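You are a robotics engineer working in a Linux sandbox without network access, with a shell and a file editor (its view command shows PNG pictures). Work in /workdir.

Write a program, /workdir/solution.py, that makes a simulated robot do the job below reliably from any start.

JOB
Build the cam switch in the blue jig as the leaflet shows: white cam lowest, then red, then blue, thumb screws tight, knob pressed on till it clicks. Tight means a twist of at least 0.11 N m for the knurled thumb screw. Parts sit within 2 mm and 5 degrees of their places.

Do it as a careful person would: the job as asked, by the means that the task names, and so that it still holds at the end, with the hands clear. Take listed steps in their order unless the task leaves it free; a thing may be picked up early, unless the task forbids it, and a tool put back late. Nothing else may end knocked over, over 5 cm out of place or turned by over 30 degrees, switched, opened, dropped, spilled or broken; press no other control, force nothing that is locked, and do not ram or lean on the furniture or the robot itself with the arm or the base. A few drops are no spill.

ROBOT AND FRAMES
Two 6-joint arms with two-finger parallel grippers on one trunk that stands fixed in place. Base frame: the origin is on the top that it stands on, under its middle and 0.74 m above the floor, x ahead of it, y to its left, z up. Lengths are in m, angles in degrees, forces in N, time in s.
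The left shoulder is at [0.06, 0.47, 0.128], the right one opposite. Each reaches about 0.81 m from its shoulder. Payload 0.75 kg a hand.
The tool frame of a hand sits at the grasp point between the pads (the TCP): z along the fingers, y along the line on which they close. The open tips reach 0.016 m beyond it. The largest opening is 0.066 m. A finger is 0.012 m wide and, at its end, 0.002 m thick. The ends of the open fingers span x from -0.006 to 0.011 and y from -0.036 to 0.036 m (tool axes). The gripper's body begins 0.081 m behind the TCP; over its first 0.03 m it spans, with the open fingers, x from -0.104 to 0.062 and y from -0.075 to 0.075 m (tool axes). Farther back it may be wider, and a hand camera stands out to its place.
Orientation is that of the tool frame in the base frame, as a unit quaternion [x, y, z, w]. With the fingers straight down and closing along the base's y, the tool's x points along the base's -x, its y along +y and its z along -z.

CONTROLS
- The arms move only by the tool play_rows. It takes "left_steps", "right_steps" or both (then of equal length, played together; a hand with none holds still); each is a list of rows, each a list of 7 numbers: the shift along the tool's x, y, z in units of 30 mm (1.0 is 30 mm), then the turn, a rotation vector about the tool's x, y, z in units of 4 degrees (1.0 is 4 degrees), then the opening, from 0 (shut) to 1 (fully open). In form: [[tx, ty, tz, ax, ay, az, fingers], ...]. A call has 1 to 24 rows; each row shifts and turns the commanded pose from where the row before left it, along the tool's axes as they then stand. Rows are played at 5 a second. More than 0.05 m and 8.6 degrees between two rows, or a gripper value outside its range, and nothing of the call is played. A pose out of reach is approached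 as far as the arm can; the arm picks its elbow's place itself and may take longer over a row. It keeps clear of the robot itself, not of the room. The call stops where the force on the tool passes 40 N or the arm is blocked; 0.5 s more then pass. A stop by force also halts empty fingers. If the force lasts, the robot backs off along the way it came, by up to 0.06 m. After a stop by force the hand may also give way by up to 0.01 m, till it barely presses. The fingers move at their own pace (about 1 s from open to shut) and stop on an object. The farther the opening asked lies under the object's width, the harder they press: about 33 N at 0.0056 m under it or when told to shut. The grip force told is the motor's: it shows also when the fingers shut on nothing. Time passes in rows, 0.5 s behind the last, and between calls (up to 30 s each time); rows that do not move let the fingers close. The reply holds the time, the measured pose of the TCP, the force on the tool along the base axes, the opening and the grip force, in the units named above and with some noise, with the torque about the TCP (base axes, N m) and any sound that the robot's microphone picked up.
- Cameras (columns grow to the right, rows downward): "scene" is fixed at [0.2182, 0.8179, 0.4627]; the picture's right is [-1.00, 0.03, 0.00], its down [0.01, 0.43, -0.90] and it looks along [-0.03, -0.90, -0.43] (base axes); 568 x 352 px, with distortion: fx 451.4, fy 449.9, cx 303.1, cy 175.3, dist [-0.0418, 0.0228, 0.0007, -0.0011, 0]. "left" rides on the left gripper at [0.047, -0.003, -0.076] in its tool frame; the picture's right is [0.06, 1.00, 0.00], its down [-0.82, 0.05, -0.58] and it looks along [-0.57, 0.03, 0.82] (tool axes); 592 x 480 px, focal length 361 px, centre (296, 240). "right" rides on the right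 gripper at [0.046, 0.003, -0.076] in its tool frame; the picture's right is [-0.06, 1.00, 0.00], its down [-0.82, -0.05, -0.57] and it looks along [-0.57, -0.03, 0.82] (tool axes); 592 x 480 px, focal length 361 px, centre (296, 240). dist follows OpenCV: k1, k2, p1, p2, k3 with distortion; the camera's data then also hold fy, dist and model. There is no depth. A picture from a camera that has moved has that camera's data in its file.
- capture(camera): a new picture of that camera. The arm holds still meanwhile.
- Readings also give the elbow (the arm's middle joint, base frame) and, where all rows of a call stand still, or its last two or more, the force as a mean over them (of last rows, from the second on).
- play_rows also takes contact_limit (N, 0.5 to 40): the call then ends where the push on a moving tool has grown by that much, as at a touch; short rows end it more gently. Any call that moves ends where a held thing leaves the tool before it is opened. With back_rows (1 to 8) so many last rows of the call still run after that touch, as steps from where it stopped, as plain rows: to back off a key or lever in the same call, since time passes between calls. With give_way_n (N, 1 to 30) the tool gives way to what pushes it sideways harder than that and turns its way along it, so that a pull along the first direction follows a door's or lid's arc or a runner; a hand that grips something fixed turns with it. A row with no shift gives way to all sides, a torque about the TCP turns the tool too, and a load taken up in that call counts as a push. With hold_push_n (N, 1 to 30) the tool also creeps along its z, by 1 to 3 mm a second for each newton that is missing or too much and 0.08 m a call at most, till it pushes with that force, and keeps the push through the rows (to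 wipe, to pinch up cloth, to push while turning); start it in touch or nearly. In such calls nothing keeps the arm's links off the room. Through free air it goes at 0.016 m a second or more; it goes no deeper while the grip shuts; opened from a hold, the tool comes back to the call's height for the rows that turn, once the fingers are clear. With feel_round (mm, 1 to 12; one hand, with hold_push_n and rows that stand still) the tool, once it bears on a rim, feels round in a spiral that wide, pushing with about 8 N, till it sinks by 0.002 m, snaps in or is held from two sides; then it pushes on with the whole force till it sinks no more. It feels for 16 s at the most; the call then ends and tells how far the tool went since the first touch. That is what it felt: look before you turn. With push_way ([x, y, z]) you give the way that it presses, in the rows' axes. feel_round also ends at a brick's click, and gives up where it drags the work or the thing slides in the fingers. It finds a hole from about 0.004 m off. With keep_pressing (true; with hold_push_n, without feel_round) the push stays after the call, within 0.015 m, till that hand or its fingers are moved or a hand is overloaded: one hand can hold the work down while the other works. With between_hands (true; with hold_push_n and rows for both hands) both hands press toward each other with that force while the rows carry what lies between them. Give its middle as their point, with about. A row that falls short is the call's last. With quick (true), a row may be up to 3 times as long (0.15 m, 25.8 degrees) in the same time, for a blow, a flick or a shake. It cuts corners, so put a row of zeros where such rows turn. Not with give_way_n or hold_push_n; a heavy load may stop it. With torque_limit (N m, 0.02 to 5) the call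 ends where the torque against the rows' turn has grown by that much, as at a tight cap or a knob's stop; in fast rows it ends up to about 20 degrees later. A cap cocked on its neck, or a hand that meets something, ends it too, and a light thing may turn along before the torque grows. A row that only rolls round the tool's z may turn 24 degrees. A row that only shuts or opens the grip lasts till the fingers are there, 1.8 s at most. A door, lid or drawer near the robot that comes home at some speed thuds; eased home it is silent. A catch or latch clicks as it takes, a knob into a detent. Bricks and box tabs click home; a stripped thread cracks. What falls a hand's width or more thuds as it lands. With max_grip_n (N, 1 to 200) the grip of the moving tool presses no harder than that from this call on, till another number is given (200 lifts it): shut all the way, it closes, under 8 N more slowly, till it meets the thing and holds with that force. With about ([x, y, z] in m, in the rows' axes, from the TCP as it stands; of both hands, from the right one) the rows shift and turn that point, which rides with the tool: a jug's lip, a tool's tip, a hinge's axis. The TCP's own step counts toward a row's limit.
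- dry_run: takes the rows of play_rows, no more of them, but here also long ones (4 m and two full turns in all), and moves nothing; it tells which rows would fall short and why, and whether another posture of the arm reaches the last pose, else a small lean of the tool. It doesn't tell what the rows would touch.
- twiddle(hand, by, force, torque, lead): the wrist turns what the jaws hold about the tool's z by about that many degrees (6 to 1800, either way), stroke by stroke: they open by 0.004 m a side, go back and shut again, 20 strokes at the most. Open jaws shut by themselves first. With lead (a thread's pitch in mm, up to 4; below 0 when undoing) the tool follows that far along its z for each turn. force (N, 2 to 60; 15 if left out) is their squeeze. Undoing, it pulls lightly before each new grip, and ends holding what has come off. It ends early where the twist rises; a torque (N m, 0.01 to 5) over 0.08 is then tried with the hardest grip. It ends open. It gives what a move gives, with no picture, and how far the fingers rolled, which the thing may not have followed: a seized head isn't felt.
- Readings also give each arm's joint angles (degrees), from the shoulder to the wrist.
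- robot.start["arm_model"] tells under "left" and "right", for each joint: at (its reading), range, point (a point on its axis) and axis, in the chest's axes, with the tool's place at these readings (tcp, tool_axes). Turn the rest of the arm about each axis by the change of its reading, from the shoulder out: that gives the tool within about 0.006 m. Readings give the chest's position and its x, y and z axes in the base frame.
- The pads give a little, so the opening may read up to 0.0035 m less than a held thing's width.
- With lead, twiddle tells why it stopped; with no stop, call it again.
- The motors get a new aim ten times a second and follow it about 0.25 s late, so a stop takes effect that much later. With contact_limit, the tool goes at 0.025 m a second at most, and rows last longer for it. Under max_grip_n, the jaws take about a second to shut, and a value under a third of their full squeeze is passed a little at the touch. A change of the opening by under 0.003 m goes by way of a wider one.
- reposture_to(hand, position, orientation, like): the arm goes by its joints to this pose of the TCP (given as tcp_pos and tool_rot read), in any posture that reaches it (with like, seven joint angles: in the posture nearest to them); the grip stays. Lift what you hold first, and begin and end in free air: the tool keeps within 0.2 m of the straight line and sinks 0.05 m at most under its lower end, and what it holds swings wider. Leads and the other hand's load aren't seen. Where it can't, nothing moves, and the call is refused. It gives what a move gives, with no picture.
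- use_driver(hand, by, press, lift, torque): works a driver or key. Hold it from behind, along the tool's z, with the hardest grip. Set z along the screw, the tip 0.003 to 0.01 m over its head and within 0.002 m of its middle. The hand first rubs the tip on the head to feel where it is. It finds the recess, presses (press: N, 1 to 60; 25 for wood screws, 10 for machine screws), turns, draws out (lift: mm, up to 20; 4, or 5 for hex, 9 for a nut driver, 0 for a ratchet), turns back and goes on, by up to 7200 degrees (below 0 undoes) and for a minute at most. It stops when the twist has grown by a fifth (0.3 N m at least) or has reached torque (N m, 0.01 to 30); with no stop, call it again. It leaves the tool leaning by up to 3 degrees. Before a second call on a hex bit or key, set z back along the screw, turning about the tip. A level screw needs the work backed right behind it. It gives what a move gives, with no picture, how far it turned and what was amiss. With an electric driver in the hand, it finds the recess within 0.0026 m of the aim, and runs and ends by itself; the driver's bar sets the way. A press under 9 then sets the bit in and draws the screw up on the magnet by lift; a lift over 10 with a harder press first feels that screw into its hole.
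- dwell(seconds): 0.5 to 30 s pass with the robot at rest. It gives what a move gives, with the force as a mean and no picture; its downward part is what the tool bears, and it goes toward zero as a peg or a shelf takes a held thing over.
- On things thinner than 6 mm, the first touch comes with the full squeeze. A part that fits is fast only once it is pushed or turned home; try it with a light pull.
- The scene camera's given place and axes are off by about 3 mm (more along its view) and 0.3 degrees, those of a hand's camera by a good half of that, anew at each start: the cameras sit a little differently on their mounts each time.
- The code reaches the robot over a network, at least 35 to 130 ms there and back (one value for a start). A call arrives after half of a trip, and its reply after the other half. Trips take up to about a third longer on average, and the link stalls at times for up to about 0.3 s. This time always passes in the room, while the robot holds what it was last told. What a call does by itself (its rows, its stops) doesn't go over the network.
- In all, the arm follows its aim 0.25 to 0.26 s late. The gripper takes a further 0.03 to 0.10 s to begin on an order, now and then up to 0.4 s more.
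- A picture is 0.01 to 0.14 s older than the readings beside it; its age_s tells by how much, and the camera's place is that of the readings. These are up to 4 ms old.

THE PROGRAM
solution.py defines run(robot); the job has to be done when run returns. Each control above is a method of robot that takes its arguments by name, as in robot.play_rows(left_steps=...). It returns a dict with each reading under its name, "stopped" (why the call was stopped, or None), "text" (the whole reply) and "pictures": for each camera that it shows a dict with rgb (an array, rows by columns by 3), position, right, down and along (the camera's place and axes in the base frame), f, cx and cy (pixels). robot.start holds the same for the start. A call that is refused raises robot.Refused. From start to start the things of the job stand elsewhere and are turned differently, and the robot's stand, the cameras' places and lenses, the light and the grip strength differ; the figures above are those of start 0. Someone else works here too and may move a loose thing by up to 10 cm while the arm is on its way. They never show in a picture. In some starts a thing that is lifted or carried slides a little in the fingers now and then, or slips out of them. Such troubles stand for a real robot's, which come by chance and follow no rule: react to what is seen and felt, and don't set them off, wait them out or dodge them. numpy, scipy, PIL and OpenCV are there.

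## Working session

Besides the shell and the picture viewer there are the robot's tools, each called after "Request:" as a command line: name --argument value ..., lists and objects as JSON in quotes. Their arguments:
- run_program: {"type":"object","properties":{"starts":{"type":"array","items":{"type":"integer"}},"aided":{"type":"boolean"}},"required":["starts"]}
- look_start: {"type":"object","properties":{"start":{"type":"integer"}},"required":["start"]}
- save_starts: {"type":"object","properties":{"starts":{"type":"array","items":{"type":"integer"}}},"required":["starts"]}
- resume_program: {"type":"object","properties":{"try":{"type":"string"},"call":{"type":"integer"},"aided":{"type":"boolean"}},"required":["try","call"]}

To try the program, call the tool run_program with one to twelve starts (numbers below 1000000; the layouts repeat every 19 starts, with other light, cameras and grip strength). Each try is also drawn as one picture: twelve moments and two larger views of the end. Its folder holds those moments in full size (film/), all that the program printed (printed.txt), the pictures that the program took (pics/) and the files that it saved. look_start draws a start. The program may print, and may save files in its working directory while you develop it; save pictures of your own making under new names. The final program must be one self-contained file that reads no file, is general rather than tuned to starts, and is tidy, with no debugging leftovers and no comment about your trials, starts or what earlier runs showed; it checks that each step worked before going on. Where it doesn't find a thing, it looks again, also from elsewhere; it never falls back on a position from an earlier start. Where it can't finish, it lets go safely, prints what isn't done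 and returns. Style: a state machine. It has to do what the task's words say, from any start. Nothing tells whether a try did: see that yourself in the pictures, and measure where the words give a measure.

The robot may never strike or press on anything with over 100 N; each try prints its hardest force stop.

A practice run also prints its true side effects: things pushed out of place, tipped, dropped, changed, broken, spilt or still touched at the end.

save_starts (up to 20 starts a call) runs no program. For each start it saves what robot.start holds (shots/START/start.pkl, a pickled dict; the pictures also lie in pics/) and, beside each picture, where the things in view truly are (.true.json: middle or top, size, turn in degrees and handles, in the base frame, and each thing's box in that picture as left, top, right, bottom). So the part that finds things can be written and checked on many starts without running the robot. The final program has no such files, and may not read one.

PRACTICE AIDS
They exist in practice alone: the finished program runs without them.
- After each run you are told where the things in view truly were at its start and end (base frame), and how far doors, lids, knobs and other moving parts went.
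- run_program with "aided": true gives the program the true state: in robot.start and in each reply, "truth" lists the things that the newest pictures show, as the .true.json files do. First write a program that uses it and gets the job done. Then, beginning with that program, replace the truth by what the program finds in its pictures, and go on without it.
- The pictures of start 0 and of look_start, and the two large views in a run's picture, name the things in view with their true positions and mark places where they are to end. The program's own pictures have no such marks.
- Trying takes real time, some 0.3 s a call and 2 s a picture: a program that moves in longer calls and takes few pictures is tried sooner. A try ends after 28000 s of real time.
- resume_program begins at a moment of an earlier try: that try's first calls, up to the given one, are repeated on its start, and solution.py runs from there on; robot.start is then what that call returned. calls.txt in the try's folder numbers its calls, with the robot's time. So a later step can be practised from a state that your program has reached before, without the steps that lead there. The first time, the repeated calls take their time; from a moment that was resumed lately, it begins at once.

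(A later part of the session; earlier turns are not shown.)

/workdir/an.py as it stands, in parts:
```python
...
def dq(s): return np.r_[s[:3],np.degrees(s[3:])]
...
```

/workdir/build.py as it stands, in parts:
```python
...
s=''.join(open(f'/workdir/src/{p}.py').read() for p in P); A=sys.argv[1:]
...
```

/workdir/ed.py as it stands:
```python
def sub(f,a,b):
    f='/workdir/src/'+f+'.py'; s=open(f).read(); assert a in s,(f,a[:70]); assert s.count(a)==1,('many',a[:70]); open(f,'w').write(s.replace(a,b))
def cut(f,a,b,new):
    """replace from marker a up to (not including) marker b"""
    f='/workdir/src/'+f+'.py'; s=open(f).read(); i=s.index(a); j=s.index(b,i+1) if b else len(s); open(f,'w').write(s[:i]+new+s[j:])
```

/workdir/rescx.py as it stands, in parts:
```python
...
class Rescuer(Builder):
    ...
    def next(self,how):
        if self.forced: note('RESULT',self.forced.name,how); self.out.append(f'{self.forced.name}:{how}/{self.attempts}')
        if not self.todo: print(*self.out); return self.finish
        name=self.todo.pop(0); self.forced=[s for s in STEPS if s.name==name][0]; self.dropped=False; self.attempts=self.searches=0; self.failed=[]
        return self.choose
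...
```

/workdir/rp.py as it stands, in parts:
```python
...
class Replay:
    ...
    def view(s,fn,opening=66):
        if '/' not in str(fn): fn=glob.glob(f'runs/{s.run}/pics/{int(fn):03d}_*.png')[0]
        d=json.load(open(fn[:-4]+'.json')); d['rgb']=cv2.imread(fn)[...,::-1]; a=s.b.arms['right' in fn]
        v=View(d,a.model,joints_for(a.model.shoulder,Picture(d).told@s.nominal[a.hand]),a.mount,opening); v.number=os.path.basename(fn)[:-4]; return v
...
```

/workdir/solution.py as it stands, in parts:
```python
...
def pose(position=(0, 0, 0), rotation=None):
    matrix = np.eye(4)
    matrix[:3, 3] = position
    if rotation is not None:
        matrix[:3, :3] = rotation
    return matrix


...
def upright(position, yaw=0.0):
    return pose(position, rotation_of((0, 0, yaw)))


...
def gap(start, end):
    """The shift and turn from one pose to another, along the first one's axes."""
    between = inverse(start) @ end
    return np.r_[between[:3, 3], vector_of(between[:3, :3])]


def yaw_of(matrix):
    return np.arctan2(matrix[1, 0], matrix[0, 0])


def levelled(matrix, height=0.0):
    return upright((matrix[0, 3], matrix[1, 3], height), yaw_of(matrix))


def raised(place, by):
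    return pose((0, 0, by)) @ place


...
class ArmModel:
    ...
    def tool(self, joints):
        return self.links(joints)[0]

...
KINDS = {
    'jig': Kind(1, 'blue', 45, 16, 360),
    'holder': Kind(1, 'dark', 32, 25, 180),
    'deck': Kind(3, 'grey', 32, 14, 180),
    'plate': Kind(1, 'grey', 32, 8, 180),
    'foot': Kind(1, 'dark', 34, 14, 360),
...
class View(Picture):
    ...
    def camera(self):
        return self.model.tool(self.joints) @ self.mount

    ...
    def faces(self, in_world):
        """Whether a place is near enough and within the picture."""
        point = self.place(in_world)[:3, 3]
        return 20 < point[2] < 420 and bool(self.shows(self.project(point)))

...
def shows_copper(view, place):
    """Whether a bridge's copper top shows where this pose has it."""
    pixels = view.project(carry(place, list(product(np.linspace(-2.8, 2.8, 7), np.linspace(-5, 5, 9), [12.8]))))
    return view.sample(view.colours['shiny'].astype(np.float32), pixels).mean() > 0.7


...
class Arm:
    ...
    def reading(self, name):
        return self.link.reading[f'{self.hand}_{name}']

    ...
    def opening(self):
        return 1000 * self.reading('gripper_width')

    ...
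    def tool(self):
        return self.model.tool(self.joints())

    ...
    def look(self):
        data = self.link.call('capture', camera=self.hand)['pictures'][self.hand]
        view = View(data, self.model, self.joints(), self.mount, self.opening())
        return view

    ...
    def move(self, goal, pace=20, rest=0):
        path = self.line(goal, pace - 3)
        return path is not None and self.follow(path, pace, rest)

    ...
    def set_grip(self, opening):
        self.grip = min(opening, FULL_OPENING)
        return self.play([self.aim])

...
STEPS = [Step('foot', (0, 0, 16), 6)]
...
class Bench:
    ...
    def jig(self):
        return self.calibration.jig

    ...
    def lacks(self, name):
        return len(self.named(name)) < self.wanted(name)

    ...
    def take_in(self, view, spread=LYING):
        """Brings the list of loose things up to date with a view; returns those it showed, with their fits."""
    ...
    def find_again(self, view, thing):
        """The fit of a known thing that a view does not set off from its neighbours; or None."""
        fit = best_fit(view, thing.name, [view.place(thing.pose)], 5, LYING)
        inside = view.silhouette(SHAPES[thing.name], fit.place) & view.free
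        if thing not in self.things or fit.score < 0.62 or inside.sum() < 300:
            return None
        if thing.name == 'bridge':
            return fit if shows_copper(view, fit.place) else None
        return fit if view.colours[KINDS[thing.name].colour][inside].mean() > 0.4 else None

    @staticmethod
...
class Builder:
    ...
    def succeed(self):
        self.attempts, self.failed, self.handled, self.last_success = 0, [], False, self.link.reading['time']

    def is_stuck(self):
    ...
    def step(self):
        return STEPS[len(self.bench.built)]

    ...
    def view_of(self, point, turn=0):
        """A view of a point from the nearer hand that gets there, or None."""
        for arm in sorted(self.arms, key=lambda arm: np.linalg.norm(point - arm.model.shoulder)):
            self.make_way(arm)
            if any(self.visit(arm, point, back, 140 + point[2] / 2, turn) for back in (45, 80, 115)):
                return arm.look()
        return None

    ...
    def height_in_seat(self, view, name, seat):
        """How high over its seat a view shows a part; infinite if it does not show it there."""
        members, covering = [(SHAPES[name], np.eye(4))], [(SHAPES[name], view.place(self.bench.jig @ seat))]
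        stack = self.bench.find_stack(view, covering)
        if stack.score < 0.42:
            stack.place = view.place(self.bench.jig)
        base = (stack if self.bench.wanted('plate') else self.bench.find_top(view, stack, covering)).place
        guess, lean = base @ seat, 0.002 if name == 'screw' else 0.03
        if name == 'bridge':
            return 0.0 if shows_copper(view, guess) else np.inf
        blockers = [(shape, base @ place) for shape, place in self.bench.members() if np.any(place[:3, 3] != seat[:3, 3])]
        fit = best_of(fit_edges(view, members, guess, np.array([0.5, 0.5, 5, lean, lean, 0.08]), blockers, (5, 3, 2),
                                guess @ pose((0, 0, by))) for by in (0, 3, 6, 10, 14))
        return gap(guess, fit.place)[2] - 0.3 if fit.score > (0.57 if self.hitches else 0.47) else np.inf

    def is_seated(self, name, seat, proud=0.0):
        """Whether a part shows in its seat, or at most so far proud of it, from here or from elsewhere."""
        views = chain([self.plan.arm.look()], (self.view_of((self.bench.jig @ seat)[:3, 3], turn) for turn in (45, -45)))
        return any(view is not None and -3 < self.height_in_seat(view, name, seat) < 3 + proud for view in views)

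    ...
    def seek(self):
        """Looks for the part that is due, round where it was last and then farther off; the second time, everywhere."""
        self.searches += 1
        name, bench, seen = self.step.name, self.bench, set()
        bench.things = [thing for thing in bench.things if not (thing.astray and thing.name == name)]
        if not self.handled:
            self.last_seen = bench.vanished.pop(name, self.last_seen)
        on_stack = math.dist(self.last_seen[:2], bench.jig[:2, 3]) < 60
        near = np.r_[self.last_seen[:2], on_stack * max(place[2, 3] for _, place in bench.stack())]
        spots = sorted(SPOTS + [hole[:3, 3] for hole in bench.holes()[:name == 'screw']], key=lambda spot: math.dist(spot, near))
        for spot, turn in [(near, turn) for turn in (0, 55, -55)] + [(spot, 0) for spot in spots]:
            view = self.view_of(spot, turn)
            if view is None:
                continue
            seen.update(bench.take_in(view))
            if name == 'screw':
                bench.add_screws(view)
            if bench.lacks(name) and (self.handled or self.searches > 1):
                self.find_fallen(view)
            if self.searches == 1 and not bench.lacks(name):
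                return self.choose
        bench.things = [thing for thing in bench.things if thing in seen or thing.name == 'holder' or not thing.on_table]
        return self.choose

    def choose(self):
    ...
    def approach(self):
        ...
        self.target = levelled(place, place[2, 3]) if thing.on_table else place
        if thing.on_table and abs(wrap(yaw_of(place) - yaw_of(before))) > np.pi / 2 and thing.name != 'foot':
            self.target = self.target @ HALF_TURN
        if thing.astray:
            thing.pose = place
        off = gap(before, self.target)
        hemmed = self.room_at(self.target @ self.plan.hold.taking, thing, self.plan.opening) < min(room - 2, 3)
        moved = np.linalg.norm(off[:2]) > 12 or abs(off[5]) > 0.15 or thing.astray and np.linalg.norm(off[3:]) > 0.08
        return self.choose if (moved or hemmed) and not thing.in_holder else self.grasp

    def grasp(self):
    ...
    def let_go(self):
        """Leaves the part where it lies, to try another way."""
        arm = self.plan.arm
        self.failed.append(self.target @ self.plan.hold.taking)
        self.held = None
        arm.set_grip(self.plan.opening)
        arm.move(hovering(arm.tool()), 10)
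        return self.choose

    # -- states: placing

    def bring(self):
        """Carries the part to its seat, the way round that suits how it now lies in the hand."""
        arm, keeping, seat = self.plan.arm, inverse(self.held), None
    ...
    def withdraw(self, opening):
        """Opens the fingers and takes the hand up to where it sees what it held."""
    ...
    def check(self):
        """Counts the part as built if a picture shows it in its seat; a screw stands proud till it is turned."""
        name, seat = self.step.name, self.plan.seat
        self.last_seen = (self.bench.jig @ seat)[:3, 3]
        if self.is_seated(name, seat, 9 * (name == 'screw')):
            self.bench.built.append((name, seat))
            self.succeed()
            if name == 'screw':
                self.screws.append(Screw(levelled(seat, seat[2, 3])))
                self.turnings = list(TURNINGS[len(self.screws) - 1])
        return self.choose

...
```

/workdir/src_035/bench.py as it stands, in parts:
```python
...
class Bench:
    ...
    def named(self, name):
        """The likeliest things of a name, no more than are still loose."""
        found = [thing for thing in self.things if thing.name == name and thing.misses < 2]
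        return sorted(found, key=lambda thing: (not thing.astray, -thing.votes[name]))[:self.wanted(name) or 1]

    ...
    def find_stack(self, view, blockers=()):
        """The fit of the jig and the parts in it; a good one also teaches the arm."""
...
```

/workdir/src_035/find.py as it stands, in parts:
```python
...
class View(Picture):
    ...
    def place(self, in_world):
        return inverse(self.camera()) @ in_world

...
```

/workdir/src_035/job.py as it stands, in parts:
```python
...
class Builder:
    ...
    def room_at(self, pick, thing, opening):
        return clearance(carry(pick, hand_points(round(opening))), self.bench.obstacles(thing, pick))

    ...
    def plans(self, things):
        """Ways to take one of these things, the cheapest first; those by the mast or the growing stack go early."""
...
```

View /workdir/v/a.png

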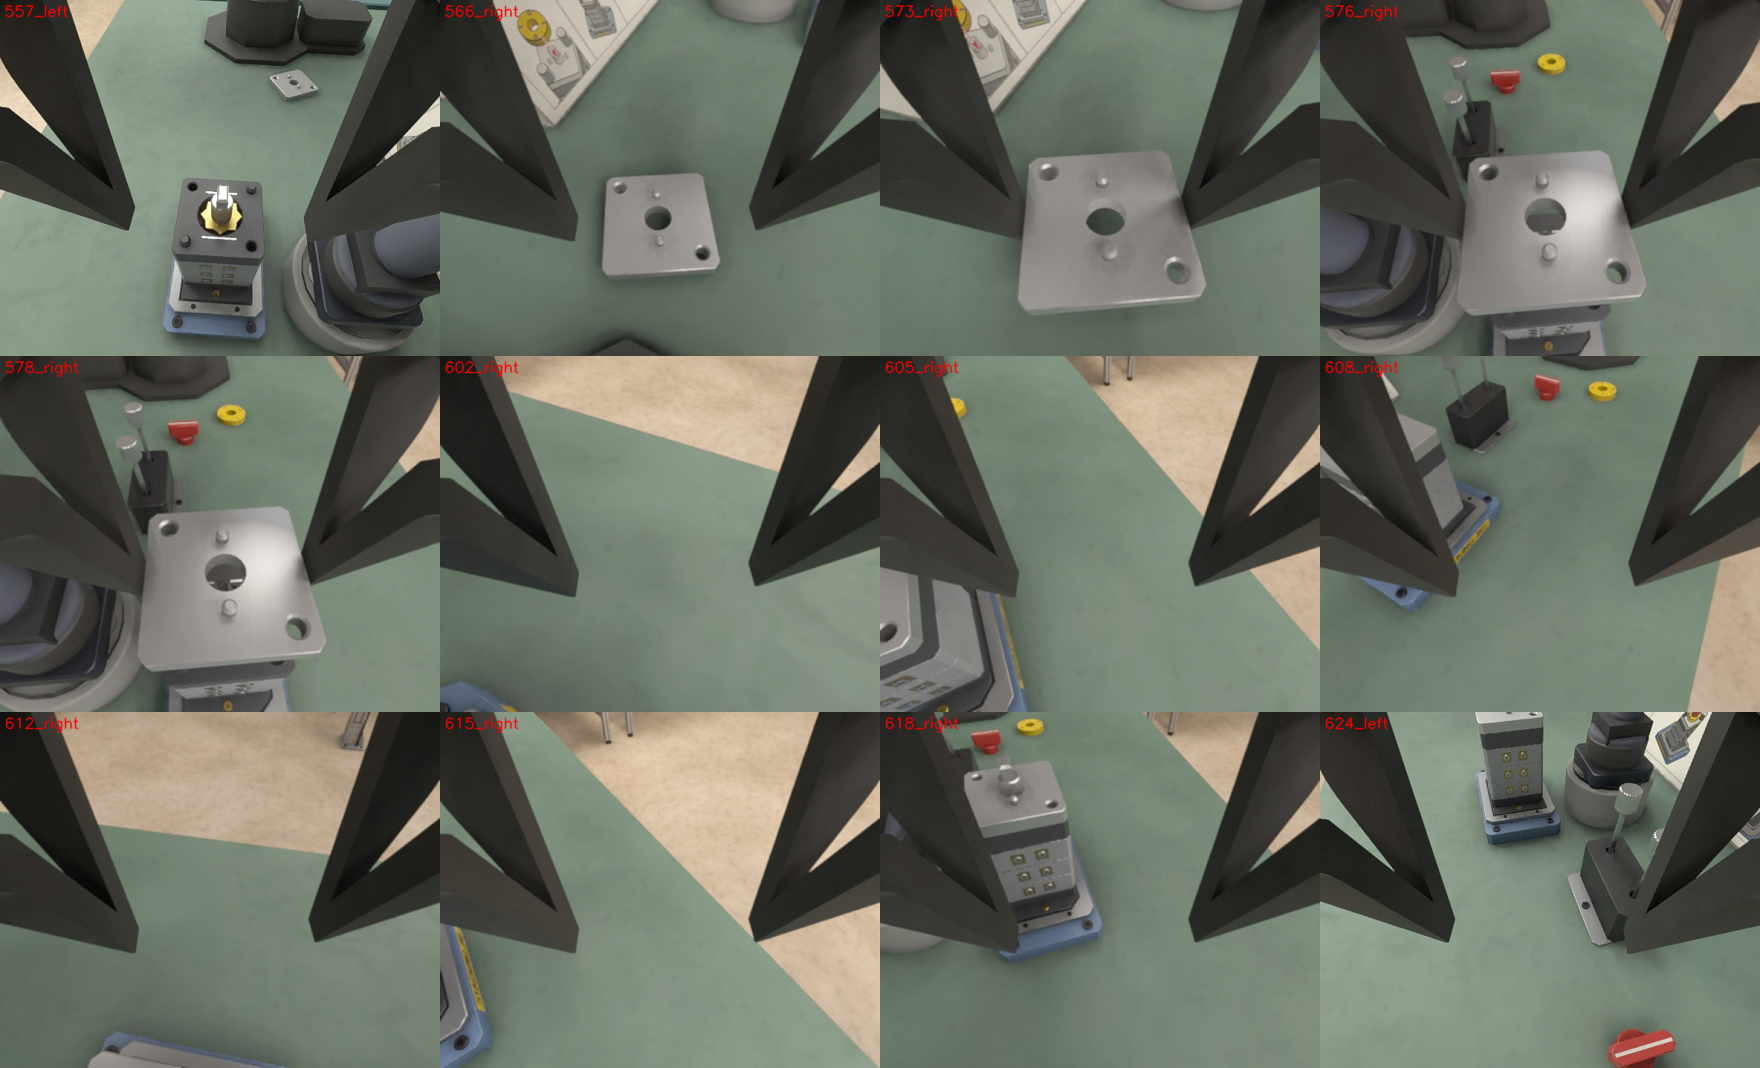

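```bash
cd /workdir; awk '$1>=532 && $1<558' runs/036_start97/calls.txt | cut -c1-200; ls runs/036_start97; grep -c refus runs/03[46]_start*/calls.txt runs/028_start*/calls.txt | grep -v ':0'; cat src/arm.py
```

```text
532 648.6 s capture
533 650.3 s play_rows
534 650.4 s capture
535 653.2 s play_rows
536 654.0 s play_rows
537 655.6 s play_rows
538 656.4 s play_rows
539 657.5 s play_rows
540 661.6 s reposture_to
541 661.7 s dry_run
542 661.8 s dry_run
543 665.4 s play_rows
544 666.8 s play_rows
545 667.8 s play_rows
546 668.8 s play_rows
547 669.8 s play_rows
548 670.7 s play_rows
549 672.1 s play_rows
550 674.1 s play_rows
551 674.2 s dry_run
552 676.0 s play_rows
553 676.1 s dry_run
554 676.2 s dry_run
555 676.4 s dry_run
556 678.5 s play_rows
557 678.6 s capture
calls.txt
film
film.png
pics
printed.txt
solution.py

# ---------------------------------------------------------------- moving an arm

FULL_OPENING, TIP = 66.0, 17.0


class Link:
    """The robot, with its latest readings."""

    def __init__(self, robot):
        self.robot, self.reading, self.sounds = robot, robot.start, ''

    def call(self, name, **arguments):
        reply = getattr(self.robot, name)(**arguments)
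        if 'left_tcp_pos' in reply:
            self.reading = reply
        self.sounds += str(reply.get('heard') or '')
        return reply


class Arm:
    """One arm, steered by its joints so that their friction can be allowed for."""
    SAG = np.radians([0, 0.55, 0.25, 0, 0, 0])
    STICK = np.radians([0.2, 0.6, 0.35, 0.2, 0.25, 0.25])

    def __init__(self, link, hand):
        self.link, self.hand, self.side = link, hand, 1 if hand == 'left' else -1
        self.model = ArmModel(self.side)
        self.lags = np.array([self.SAG - self.STICK, self.SAG + self.STICK])
        self.aim, self.sure_of_aim, self.grip = self.told_tool(), False, FULL_OPENING
        self.mount = self.measure_mount(Picture(link.reading['pictures'][hand]))

    def reading(self, name):
        return self.link.reading[f'{self.hand}_{name}']

    def told_tool(self):
        return pose(1000 * np.array(self.reading('tcp_pos')), Rotation.from_quat(self.reading('tool_rot')).as_matrix())

    def opening(self):
        return 1000 * self.reading('gripper_width')

    def joints(self):
        """The joint readings, sharpened by the finer reading of the tool's pose."""
        signs = np.array([-self.side, 1, 1, -self.side, 1, -self.side])
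        joints = np.radians(self.reading('joint angles'))[[0, 1, 3, 4, 5, 6]] * signs
        told = self.told_tool()
        tool, points, axes = links(self.model.shoulder, joints)
        rows = np.vstack([np.cross(axes, tool[:3, 3] - points).T / 0.06, axes.T / 8e-4, np.eye(6) / 7e-4])
        misses = np.r_[(told - tool)[:3, 3] / 0.06, vector_of(told[:3, :3] @ tool[:3, :3].T) / 8e-4, np.zeros(6)]
        return joints + np.linalg.lstsq(rows, misses, rcond=None)[0]

    def tool(self):
        return self.model.tool(self.joints())

    def measure_mount(self, picture):
        """The camera's pose in the tool's frame, from where the fingers show in its picture."""
        fingers, guess = [(Fingers(self.opening()), np.eye(4))], inverse(picture.told) @ self.told_tool()
        start = slide(picture, fingers, guess, 20)[1]
        fit = fit_edges(picture, fingers, guess, np.array([1.2, 1.2, 2.2, 0.002, 0.002, 0.002]), (), (12, 8, 4, 2), start)
        note('mount', self.hand, fit.score, gap(guess, fit.place))  #dev
        return inverse(fit.place if fit.score > 0.6 else guess)

    def look(self):
        data = self.link.call('capture', camera=self.hand)['pictures'][self.hand]
        view = View(data, self.model, self.joints(), self.mount, self.opening())
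        note_view(self, view)  #dev
        return view

    def regain_aim(self):
        """Makes the commanded pose known again, after a call that moved it by itself."""
        self.aim = self.told_tool()
        try:
            self.link.call('reposture_to', hand=self.hand, position=self.reading('tcp_pos'), orientation=self.reading('tool_rot'))
            self.sure_of_aim = True
        except self.link.robot.Refused:
            self.sure_of_aim = False

    def rows(self, aims):
        rows, last = [], self.aim
        for aim in aims:
            step = gap(last, aim)
            rows.append(np.r_[step[:3] / 30, np.degrees(step[3:]) / 4, self.grip / FULL_OPENING].round(7).tolist())
            last = aim
        return rows

    def aims(self, commands, pace):
        """Commanded poses through these joint angles, at most pace mm apart."""
        aims, last = [], self.aim
        for command in commands:
            aim = links(self.model.shoulder, command)[0]
            step = gap(last, aim)
            count = int(max(np.linalg.norm(step[:3]) / pace, np.degrees(np.linalg.norm(step[3:])) / 8.3)) + 1
            aims += [nudged(last, step * k / count) for k in range(1, count)] + [aim]
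            last = aim
        return aims

    def play(self, aims, **options):
        """Plays commanded poses; tells whether they were all reached."""
        for first in range(0, len(aims), 24):
            part = aims[first:first + 24]
            reply = self.link.call('play_rows', **{f'{self.hand}_steps': self.rows(part)}, **options)
            self.aim = part[-1]
            if reply['stopped'] or any('reach' in key for key in reply):
                note('stopped', reply['stopped'], [reply[key] for key in reply if 'reach' in key])  #dev
                self.aim, self.sure_of_aim = self.told_tool(), False
                return False
        return True

    def command_for(self, joints, way):
        """The command that leaves each joint at its angle, when it comes from that way or stands still."""
        return joints - np.where(way > 0, self.lags[0], np.where(way < 0, self.lags[1], self.lags.mean(0)))

    def follow(self, path, pace=40, rest=0):
        """Runs through joint angles in free air, and notes how far the joints trailed."""
        commands, ways, last = [], np.zeros(6), self.joints()
        for joints in path:
            moved = np.abs(joints - last) > self.STICK / 3
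            ways, last = np.where(moved, np.sign(joints - last), ways), np.where(moved, joints, last)
            commands.append(self.command_for(joints, ways))
        before = self.joints()
        aims = self.aims(commands, pace)
        if not self.play(aims + aims[-1:] * rest):
            return False
        joints = self.joints()
        note('lag', self.hand, before, path[-1], commands[-1], joints, ways)  #dev
        for k in np.flatnonzero((ways != 0) & (np.abs(joints - before) > 2 * self.STICK) & self.sure_of_aim):
            lag = self.lags[int(ways[k] < 0)]
            lag[k] += 0.2 * np.clip(joints[k] - commands[-1][k] - lag[k], -self.STICK[k], self.STICK[k])
        band = np.maximum(self.lags[1] - self.lags[0], self.STICK)
        self.lags = self.lags.mean(0) + np.outer((-0.5, 0.5), band)
        return True

    def line(self, goal, spacing=15):
        """Joint angles along the straight line to a pose, or None where it leaves the arm's reach."""
        start = self.tool()
        step = gap(start, goal)
        count = int(np.linalg.norm(step[:3]) / spacing) + 1
        path = [self.model.joints(nudged(start, step * k / count)) for k in range(1, count + 1)]
        return None if any(joints is None for joints in path) else path

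    def move(self, goal, pace=20, rest=0):
        path = self.line(goal, pace - 3)
        return path is not None and self.follow(path, pace, rest)

    def allows(self, path):
        """Asks the robot whether it would follow these joint angles without meeting itself."""
        some = path[:-2:len(path) // 22 + 1] + path[-2:]
        rows = self.rows([links(self.model.shoulder, joints - self.lags.mean(0))[0] for joints in some])
        try:
            return 'fall short' not in self.link.call('dry_run', **{f'{self.hand}_steps': rows})['text']
        except self.link.robot.Refused:
            return False

        self.grip = min(opening, FULL_OPENING)
        return self.play([self.aim])

    def roll(self, angle, pace, **options):
        """Turns the last joint alone to an angle, by at most pace degrees a row."""
        turn = angle - joints_for(self.model.shoulder, self.aim)[5]
        count = int(np.degrees(abs(turn)) / pace) + 1
        return self.play([nudged(self.aim, [0, 0, 0, 0, 0, turn * k / count]) for k in range(1, count + 1)], **options)

    def free_roll(self):
        """The angles between which the last joint may turn where the hand stands."""
        joints, ends = self.joints(), []
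        for way in (-1, 1):
            turn = 0.0
            while abs(turn) < 2.1 and abs(joints[5] + turn + 0.25 * way) < 2.85 and self.allows(
                    [joints + np.eye(6)[5] * (turn + 0.35 * way)]):
                turn += 0.25 * way
            ends.append(joints[5] + turn)
        return ends

    def lowered(self, joints, height, held=np.eye(4)):
        """The joint angles with the shoulder alone turned till the held thing is at this height."""
        joints = joints.copy()
        for _ in range(3):
            tool, points, axes = self.model.links(joints)
            point = (tool @ held)[:3, 3]
            joints[1] += (height - point[2]) / np.cross(axes[1], point - points[1])[2]
        return joints

    def slant(self, tool):
        """How far the tool moves across its fingers for each mm that the shoulder lowers it."""
        joints = self.model.joints(tool)
        if joints is None:
            return 0.0
        _, points, axes = self.model.links(joints)
        way = np.cross(axes[1], tool[:3, 3] - points[1])
        return abs(way @ tool[:3, 1] / way[2])

    def poise(self, goal, held, height):
        """Takes the held thing to this height over its goal, on the arc that the shoulder sweeps."""
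        joints = self.model.joints(goal @ inverse(held))
        return joints is not None and self.move(self.model.tool(self.lowered(joints, goal[2, 3] + height, held)), 10, 1)

    def miss(self, goal, held):
        """How the held thing would lie off its goal if the shoulder lowered it there, and how joints change that."""
        tool, points, axes = self.model.links(self.lowered(self.joints(), goal[2, 3], held))
        thing = tool @ held
        miss = np.r_[(goal - thing)[:3, 3], vector_of(goal[:3, :3] @ thing[:3, :3].T)]
        return miss, np.vstack([np.cross(axes, thing[:3, 3] - points).T, axes.T])

    def settle(self, goal, held=np.eye(4), over=0.0, within=0.5, turn=0.5, lean=0.8, tries=8):
        """Brings the held thing, at least so far over its goal, onto the arc that the shoulder lowers it on."""
        pushed = np.zeros(6)
        for attempt in range(tries + 1):
            miss, jacobian = self.miss(goal, held)
            level = (self.tool() @ held)[2, 3]
            note('settle', self.hand, attempt, miss, level - goal[2, 3])  #dev
            off, leaning = np.linalg.norm(miss[:2]), np.degrees(np.linalg.norm(miss[3:5]))
            if level < goal[2, 3] + over:
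                level = goal[2, 3] + over + 3
            elif off < within and np.degrees(abs(miss[5])) < turn and leaning < 1.3 * lean:
                return True
            if attempt == tries:
                return False
            change = np.zeros(6)
            change[[1, 3, 4, 5]] = np.linalg.solve(jacobian[np.ix_([0, 1, 2, 5], [1, 3, 4, 5])], miss[[0, 1, 2, 5]])
            if np.degrees(np.linalg.norm((miss - jacobian @ change)[3:5])) > lean:
                change = np.linalg.solve(jacobian, miss)
            needed = np.abs(change) * np.linalg.norm(jacobian[:3], axis=0) > 0.55 * within
            needed[1], needed[5] = False, np.degrees(abs(change[5])) > 0.7 * turn
            joints, ways = self.joints(), np.sign(change) * needed
            target = self.lowered(joints + change * needed, level, held)
            target[1], ways[1] = (target[1], np.sign(target[1] - joints[1])) if abs(target[1] - joints[1]) > 0.004 else (joints[1], 0)
            extra = (np.maximum(pushed * ways, 0) + 0.0008) * ways
            command = self.command_for(target, ways) + extra
            if not self.play(self.aims([command], 10)):
                return False
            note('step', self.hand, joints, target, command, self.joints(), ways)  #dev
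            left = target - self.joints()
            stuck = left * ways > 0.5 * np.abs(target - joints)
            pushed = np.clip(extra + 0.25 * left, -0.012, 0.012) * stuck

    def sink(self, start, height, held=np.eye(4), arc=6, pace=4, up=Z):
        """Lowers the held thing from these angles to a height: by the shoulder for arc mm, then in a straight line."""
        level = (self.model.tool(start) @ held)[2, 3]
        bent = self.lowered(start, max(height, level - arc), held)
        tool = self.model.tool(bent)
        joints = self.model.joints(pose(up * (height - (tool @ held)[2, 3])) @ tool)
        ways = np.sign(joints - bent) * (np.abs(joints - bent) > self.STICK / 2)
        ways[1] = 1
        commands = [self.command_for(joints, ways)]
        if (self.tool() @ held)[2, 3] > level - arc + 2 > height + 2:
            commands.insert(0, self.command_for(bent, np.eye(6)[1]))
        done = self.play(self.aims(commands, pace))
        note('sink', self.hand, height, (self.tool() @ held)[:3, 3], self.reading('wrist_force'))  #dev
        return done
```

```bash
cd /workdir; export OMP_NUM_THREADS=1; cat > e2.py <<'E'
from ed import *
sub('bench','''        """The fit of a known thing that a view does not set off from its neighbours; or None."""''','''        """Brings up to date a known thing that a view does not set off from its neighbours; its fit, or None."""''')
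sub('bench','''        if thing.name == 'bridge':
            return fit if shows_copper(view, fit.place) else None
        return fit if view.colours[KINDS[thing.name].colour][inside].mean() > 0.4 else None
''','''        coloured = view.colours[KINDS[thing.name].colour][inside].mean() > 0.4
        if not (shows_copper(view, fit.place) if thing.name == 'bridge' else coloured):
            return None
        thing.pose = levelled(view.camera() @ fit.place)
        return fit
''')
sub('job','''        self.attempts, self.failed, self.handled, self.last_success = 0, [], False, self.link.reading['time']
''','''        self.attempts = self.searches = 0
        self.failed, self.handled, self.last_success = [], False, self.link.reading['time']
''')
sub('job','''(0.57 if self.hitches else 0.47)''','''(0.57 if self.hitches or self.searches else 0.47)''')
sub('job','''        views = chain([self.plan.arm.look()], (self.view_of((self.bench.jig @ seat)[:3, 3], turn) for turn in (45, -45)))
''','''        point = (self.bench.jig @ seat)[:3, 3]
        first = self.view_of(point) if self.searches else self.plan.arm.look()
        views = chain([first], (self.view_of(point, turn) for turn in (45, -45)))
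''')
sub('job','''or not thing.on_table]
        return self.choose
''','''or not thing.on_table]
        return self.check if self.handled and bench.lacks(name) else self.choose
''')
sub('job','''        name, seat = self.step.name, self.plan.seat
        self.last_seen = (self.bench.jig @ seat)[:3, 3]
''','''        name, seat = self.step.name, pose(self.step.seat) if self.plan.seat is None else self.plan.seat
        if not self.searches:
            self.last_seen = (self.bench.jig @ seat)[:3, 3]
''')
sub('job','''        arm = self.plan.arm
        self.hitches += 1
        self.last_seen = (arm.tool() @ self.held)[:3, 3]
        arm.set_grip(0)
        if arm.opening() < 3:
            self.withdraw(self.plan.hold.width + 8)
            seat = self.plan.seat
            over_seat = seat is not None and math.dist(self.last_seen[:2], (self.bench.jig @ seat)[:2, 3]) < 20
            return self.check if over_seat else self.choose
        arm.move(raised(arm.tool(), 10), 8, 1)
''','''        arm, seat = self.plan.arm, self.plan.seat
        self.hitches += 1
        self.last_seen = (arm.tool() @ self.held)[:3, 3]
        over_seat = seat is not None and math.dist(self.last_seen[:2], (self.bench.jig @ seat)[:2, 3]) < 20
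        narrowest = max(3, over_seat * (self.plan.hold.width - 15))
        arm.set_grip(0)
        if arm.opening() >= narrowest:
            arm.move(raised(arm.tool(), 10), 8, 1)
        if arm.opening() < narrowest:
            self.withdraw(self.plan.hold.width + 8)
            return self.check if over_seat else self.choose
''')
E
python e2.py; cat > t4.py <<'E'
from rp import *
R=Replay('036_start89'); B=R.b.bench
for v in R.V[10:]: B.take_in(v)
B.built=[(s.name,upright(s.seat,0)) for s in STEPS[:10]]
t=min((t for t in B.things if t.name=='bridge'),key=lambda t:math.dist(t.pose[:2,3],(215,-7))); print(t.pose[:3,3],np.degrees(yaw_of(t.pose)))
for n in (519,524,530):
    v=R.view(n); b=t.pose; f=B.find_again(v,t); print(n,f and round(f.score,2),dq(gap(b,t.pose)))
E
cat > t5.py <<'E'
from rp import *
R=Replay('036_start97'); b=R.b; B=b.bench
B.built=[(s.name,upright(s.seat,0)) for s in STEPS[:15]]; b.searches=1
seat=pose(b.step.seat); print(b.step.name)
for f in R.files:
    n=int(os.path.basename(f).split('_')[0])
    if n==557 or 600<n<700:
        v=R.view(f)
        if v.faces(B.jig@seat): print(n,b.height_in_seat(v,'plate',seat),flush=True)
E
timeout 50 python t4.py > o1.txt 2>&1 & timeout 50 python t5.py > o2.txt 2>&1; wait; cat o1.txt o2.txt; python build.py final; python -c "import solution"; diff solution_036.py solution.py | grep -c '^[<>]'
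```

```text
[216.2  -7.1   0. ] 103.04380041786706
519 0.71 [ 1.1  0.6  0.   0.   0.  -0.1]
524 0.72 [-0.2 -0.2  0.   0.   0.   0.1]
530 0.68 [ 0.3 -0.1  0.   0.   0.  -1.1]
plate
557 inf
618 0.3738060168282658
624 7.6787290226846325
634 0.21721866232701076
640 0.5254216135719616
643 0.6974292475436357
650 -0.3674888393790667
669 7.544151605794579
675 -0.2300722475655192
685 -0.31384490152047134
691 -0.5967778302853504
2430 lines
37
```

```bash
cd /workdir; export OMP_NUM_THREADS=1; cat > t4.py <<'E'
from rp import *
import sys
R=Replay('036_start89'); b=R.b; B=R.b.bench
for v in R.V[10:]: B.take_in(v)
B.things=[t for t in B.things if t.name in('holder','blue cam','knob','dial ring') or t.name=='bridge' and abs(t.pose[1,3]+8)<6]
if sys.argv[1]=='1':
    B.built=[(s.name,upright(s.seat,0)) for s in STEPS[:9]]
    B.find_stack(R.view(420))
B.built=[(s.name,upright(s.seat,0)) for s in STEPS[:10]]
if sys.argv[1]=='1': B.find_stack(R.view(511))
t=min((t for t in B.things if t.name=='bridge'),key=lambda t:math.dist(t.pose[:2,3],(215,-7)))
for n in (519,524,530):
    P=list(islice(b.plans(B.named('bridge')),4))
    print('jig',B.jig[:3,3],[(round(p.cost),p.arm.hand[0],p.thing.pose[:2,3].round().tolist(),p.hold.makeshift,round(float(b.room_at(p.thing.pose@p.hold.taking,p.thing,p.opening)),1)) for p in P])
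    p=next(b.plans([t])); before=t.pose; room=b.room_at(t.pose@p.hold.taking,t,p.opening)
    v=R.view(n); sh=B.take_in(v); f=sh.get(t) or B.find_again(v,t); place=v.camera()@f.place; tg=levelled(place,place[2,3])
    print(n,t in sh,dq(gap(before,tg)),'room %.1f new %.1f level %.1f'%(room,b.room_at(tg@p.hold.taking,t,p.opening),b.room_at(levelled(tg)@p.hold.taking,t,p.opening)),flush=True)
E
timeout 55 python t4.py 0 > o1.txt 2>&1 & timeout 55 python t4.py 1 > o2.txt 2>&1; wait; cat o1.txt o2.txt
```

```text
jig [193.3  65.8   0. ] [(125, 'l', [216.0, -7.0], False, 2.0), (125, 'l', [216.0, -7.0], False, 1.7), (128, 'r', [216.0, -7.0], False, 1.7), (137, 'r', [216.0, -7.0], False, 1.7)]
519 False [ 1.1  0.6 -0.5  0.   0.  -0.1] room 2.0 new 0.9 level 0.9
jig [193.3  65.8   0. ] [(144, 'l', [215.0, -6.0], True, 3.5), (144, 'r', [215.0, -6.0], True, 3.5), (145, 'r', [215.0, -6.0], True, 3.6), (141, 'r', [165.0, -9.0], True, 8.4)]
524 False [-0.2 -0.2  0.1  0.   0.   0.1] room 3.5 new 3.7 level 3.7
jig [193.2  66.1   0. ] [(119, 'l', [216.0, -7.0], False, 1.9), (122, 'r', [216.0, -7.0], False, 2.0), (123, 'l', [216.0, -7.0], False, 2.3), (132, 'r', [216.0, -7.0], False, 1.9)]
519 False [ 1.5  0.3 -0.6  0.   0.  -0.1] room 1.9 new 0.5 level 0.5
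jig [193.2  66.1   0. ] [(144, 'l', [216.0, -6.0], True, 3.5), (144, 'r', [216.0, -6.0], True, 3.5), (145, 'r', [216.0, -6.0], True, 3.5), (141, 'r', [165.0, -9.0], True, 8.2)]
524 False [-0.2 -0.2  0.   0.   0.   0.1] room 3.5 new 3.8 level 3.8
```

```bash
cd /workdir; export OMP_NUM_THREADS=1; cat > e3.py <<'E'
from ed import *
sub('job','''        return self.choose if (moved or hemmed) and not thing.in_holder else self.grasp
''','''        if thing.in_holder or not (moved or hemmed):
            return self.grasp
        if self.attempts > 2:
            self.failed.append(pick)
        return self.choose
''')
E
python e3.py; python build.py final; python -c "import solution"; diff solution_036.py solution.py; rm -rf src_037; cp -r src src_037; cat layers.py | head -20
```

```text
2434 lines
1633c1633
<         """The fit of a known thing that a view does not set off from its neighbours; or None."""
---
>         """Brings up to date a known thing that a view does not set off from its neighbours; its fit, or None."""
1638,1640c1638,1642
<         if thing.name == 'bridge':
<             return fit if shows_copper(view, fit.place) else None
<         return fit if view.colours[KINDS[thing.name].colour][inside].mean() > 0.4 else None
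---
>         coloured = view.colours[KINDS[thing.name].colour][inside].mean() > 0.4
>         if not (shows_copper(view, fit.place) if thing.name == 'bridge' else coloured):
>             return None
>         thing.pose = levelled(view.camera() @ fit.place)
>         return fit
1756c1758,1759
<         self.attempts, self.failed, self.handled, self.last_success = 0, [], False, self.link.reading['time']
---
>         self.attempts = self.searches = 0
>         self.failed, self.handled, self.last_success = [], False, self.link.reading['time']
1972c1975
<         return gap(guess, fit.place)[2] - 0.3 if fit.score > (0.57 if self.hitches else 0.47) else np.inf
---
>         return gap(guess, fit.place)[2] - 0.3 if fit.score > (0.57 if self.hitches or self.searches else 0.47) else np.inf
1976c1979,1981
<         views = chain([self.plan.arm.look()], (self.view_of((self.bench.jig @ seat)[:3, 3], turn) for turn in (45, -45)))
---
>         point = (self.bench.jig @ seat)[:3, 3]
>         first = self.view_of(point) if self.searches else self.plan.arm.look()
>         views = chain([first], (self.view_of(point, turn) for turn in (45, -45)))
2056c2061
<         return self.choose
---
>         return self.check if self.handled and bench.lacks(name) else self.choose
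2113c2118,2122
<         return self.choose if (moved or hemmed) and not thing.in_holder else self.grasp
---
>         if thing.in_holder or not (moved or hemmed):
>             return self.grasp
>         if self.attempts > 2:
>             self.failed.append(pick)
>         return self.choose
2266,2267c2275,2277
<         name, seat = self.step.name, self.plan.seat
<         self.last_seen = (self.bench.jig @ seat)[:3, 3]
---
>         name, seat = self.step.name, pose(self.step.seat) if self.plan.seat is None else self.plan.seat
>         if not self.searches:
>             self.last_seen = (self.bench.jig @ seat)[:3, 3]
2371c2381
<         arm = self.plan.arm
---
>         arm, seat = self.plan.arm, self.plan.seat
2373a2384,2385
>         over_seat = seat is not None and math.dist(self.last_seen[:2], (self.bench.jig @ seat)[:2, 3]) < 20
>         narrowest = max(3, over_seat * (self.plan.hold.width - 15))
2375c2387,2389
<         if arm.opening() < 3:
---
>         if arm.opening() >= narrowest:
>             arm.move(raised(arm.tool(), 10), 8, 1)
>         if arm.opening() < narrowest:
2377,2378d2390
<             seat = self.plan.seat
<             over_seat = seat is not None and math.dist(self.last_seen[:2], (self.bench.jig @ seat)[:2, 3]) < 20
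2380d2391
<         arm.move(raised(arm.tool(), 10), 8, 1)
"""layers.py RUN: the last picture of each open layer, and the end"""
from an import *
import re
rows=[]
for d in sorted(glob.glob(f'runs/{sys.argv[1]}_start*'),key=lambda d:int(d.split('start')[1])):
    F=sorted((x for x in glob.glob(d+'/pics/*.png') if '/000' not in x),key=lambda f:int(os.path.basename(f).split('_')[0]))
    s=''.join(l.split()[3][0] for l in open(d+'/calls.txt')); best={}
    checks=[s[:m.end()].count('c')-1 for m in re.finditer('cp{4,}d+pc',s)]
    keep=[]
    for k in checks:
        j=json.load(open(F[k][:-4]+'.json')); im=cv2.imread(F[k]); j['rgb']=im; keep.append((k,Picture(j),im))
    P=keep[-1][1]; c=P.told[:3,3]+P.told[:3,2]*(130-P.told[2,3])/P.told[2,2]
    axis=min([(110,-20),(190,20),(190,-30),(110,30)],key=lambda a:math.dist(a,c[:2]))
    ims=[]
    picks=[int(x) for x in sys.argv[2].split(',')] if sys.argv[2:] else [4,8,12,-1]
    for i,z in zip(picks,(52,70,88,125)):
        k,P,im=keep[min(i,len(keep)-1)]; q=carry(inverse(P.told),(*axis,z)); px=P.project(q); sc=-140/(95*P.focal/q[2])
        o=cv2.warpAffine(im,np.array([[sc,0,70-sc*px[0]],[0,sc,70-sc*px[1]]]),(140,140),flags=cv2.INTER_AREA); ims.append(o)
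    cv2.putText(ims[0],d.split('start')[1]+f'/{len(keep)}',(2,14),0,.5,(0,0,255),2); rows.append(np.hstack(ims))
sheet(rows,3)
```

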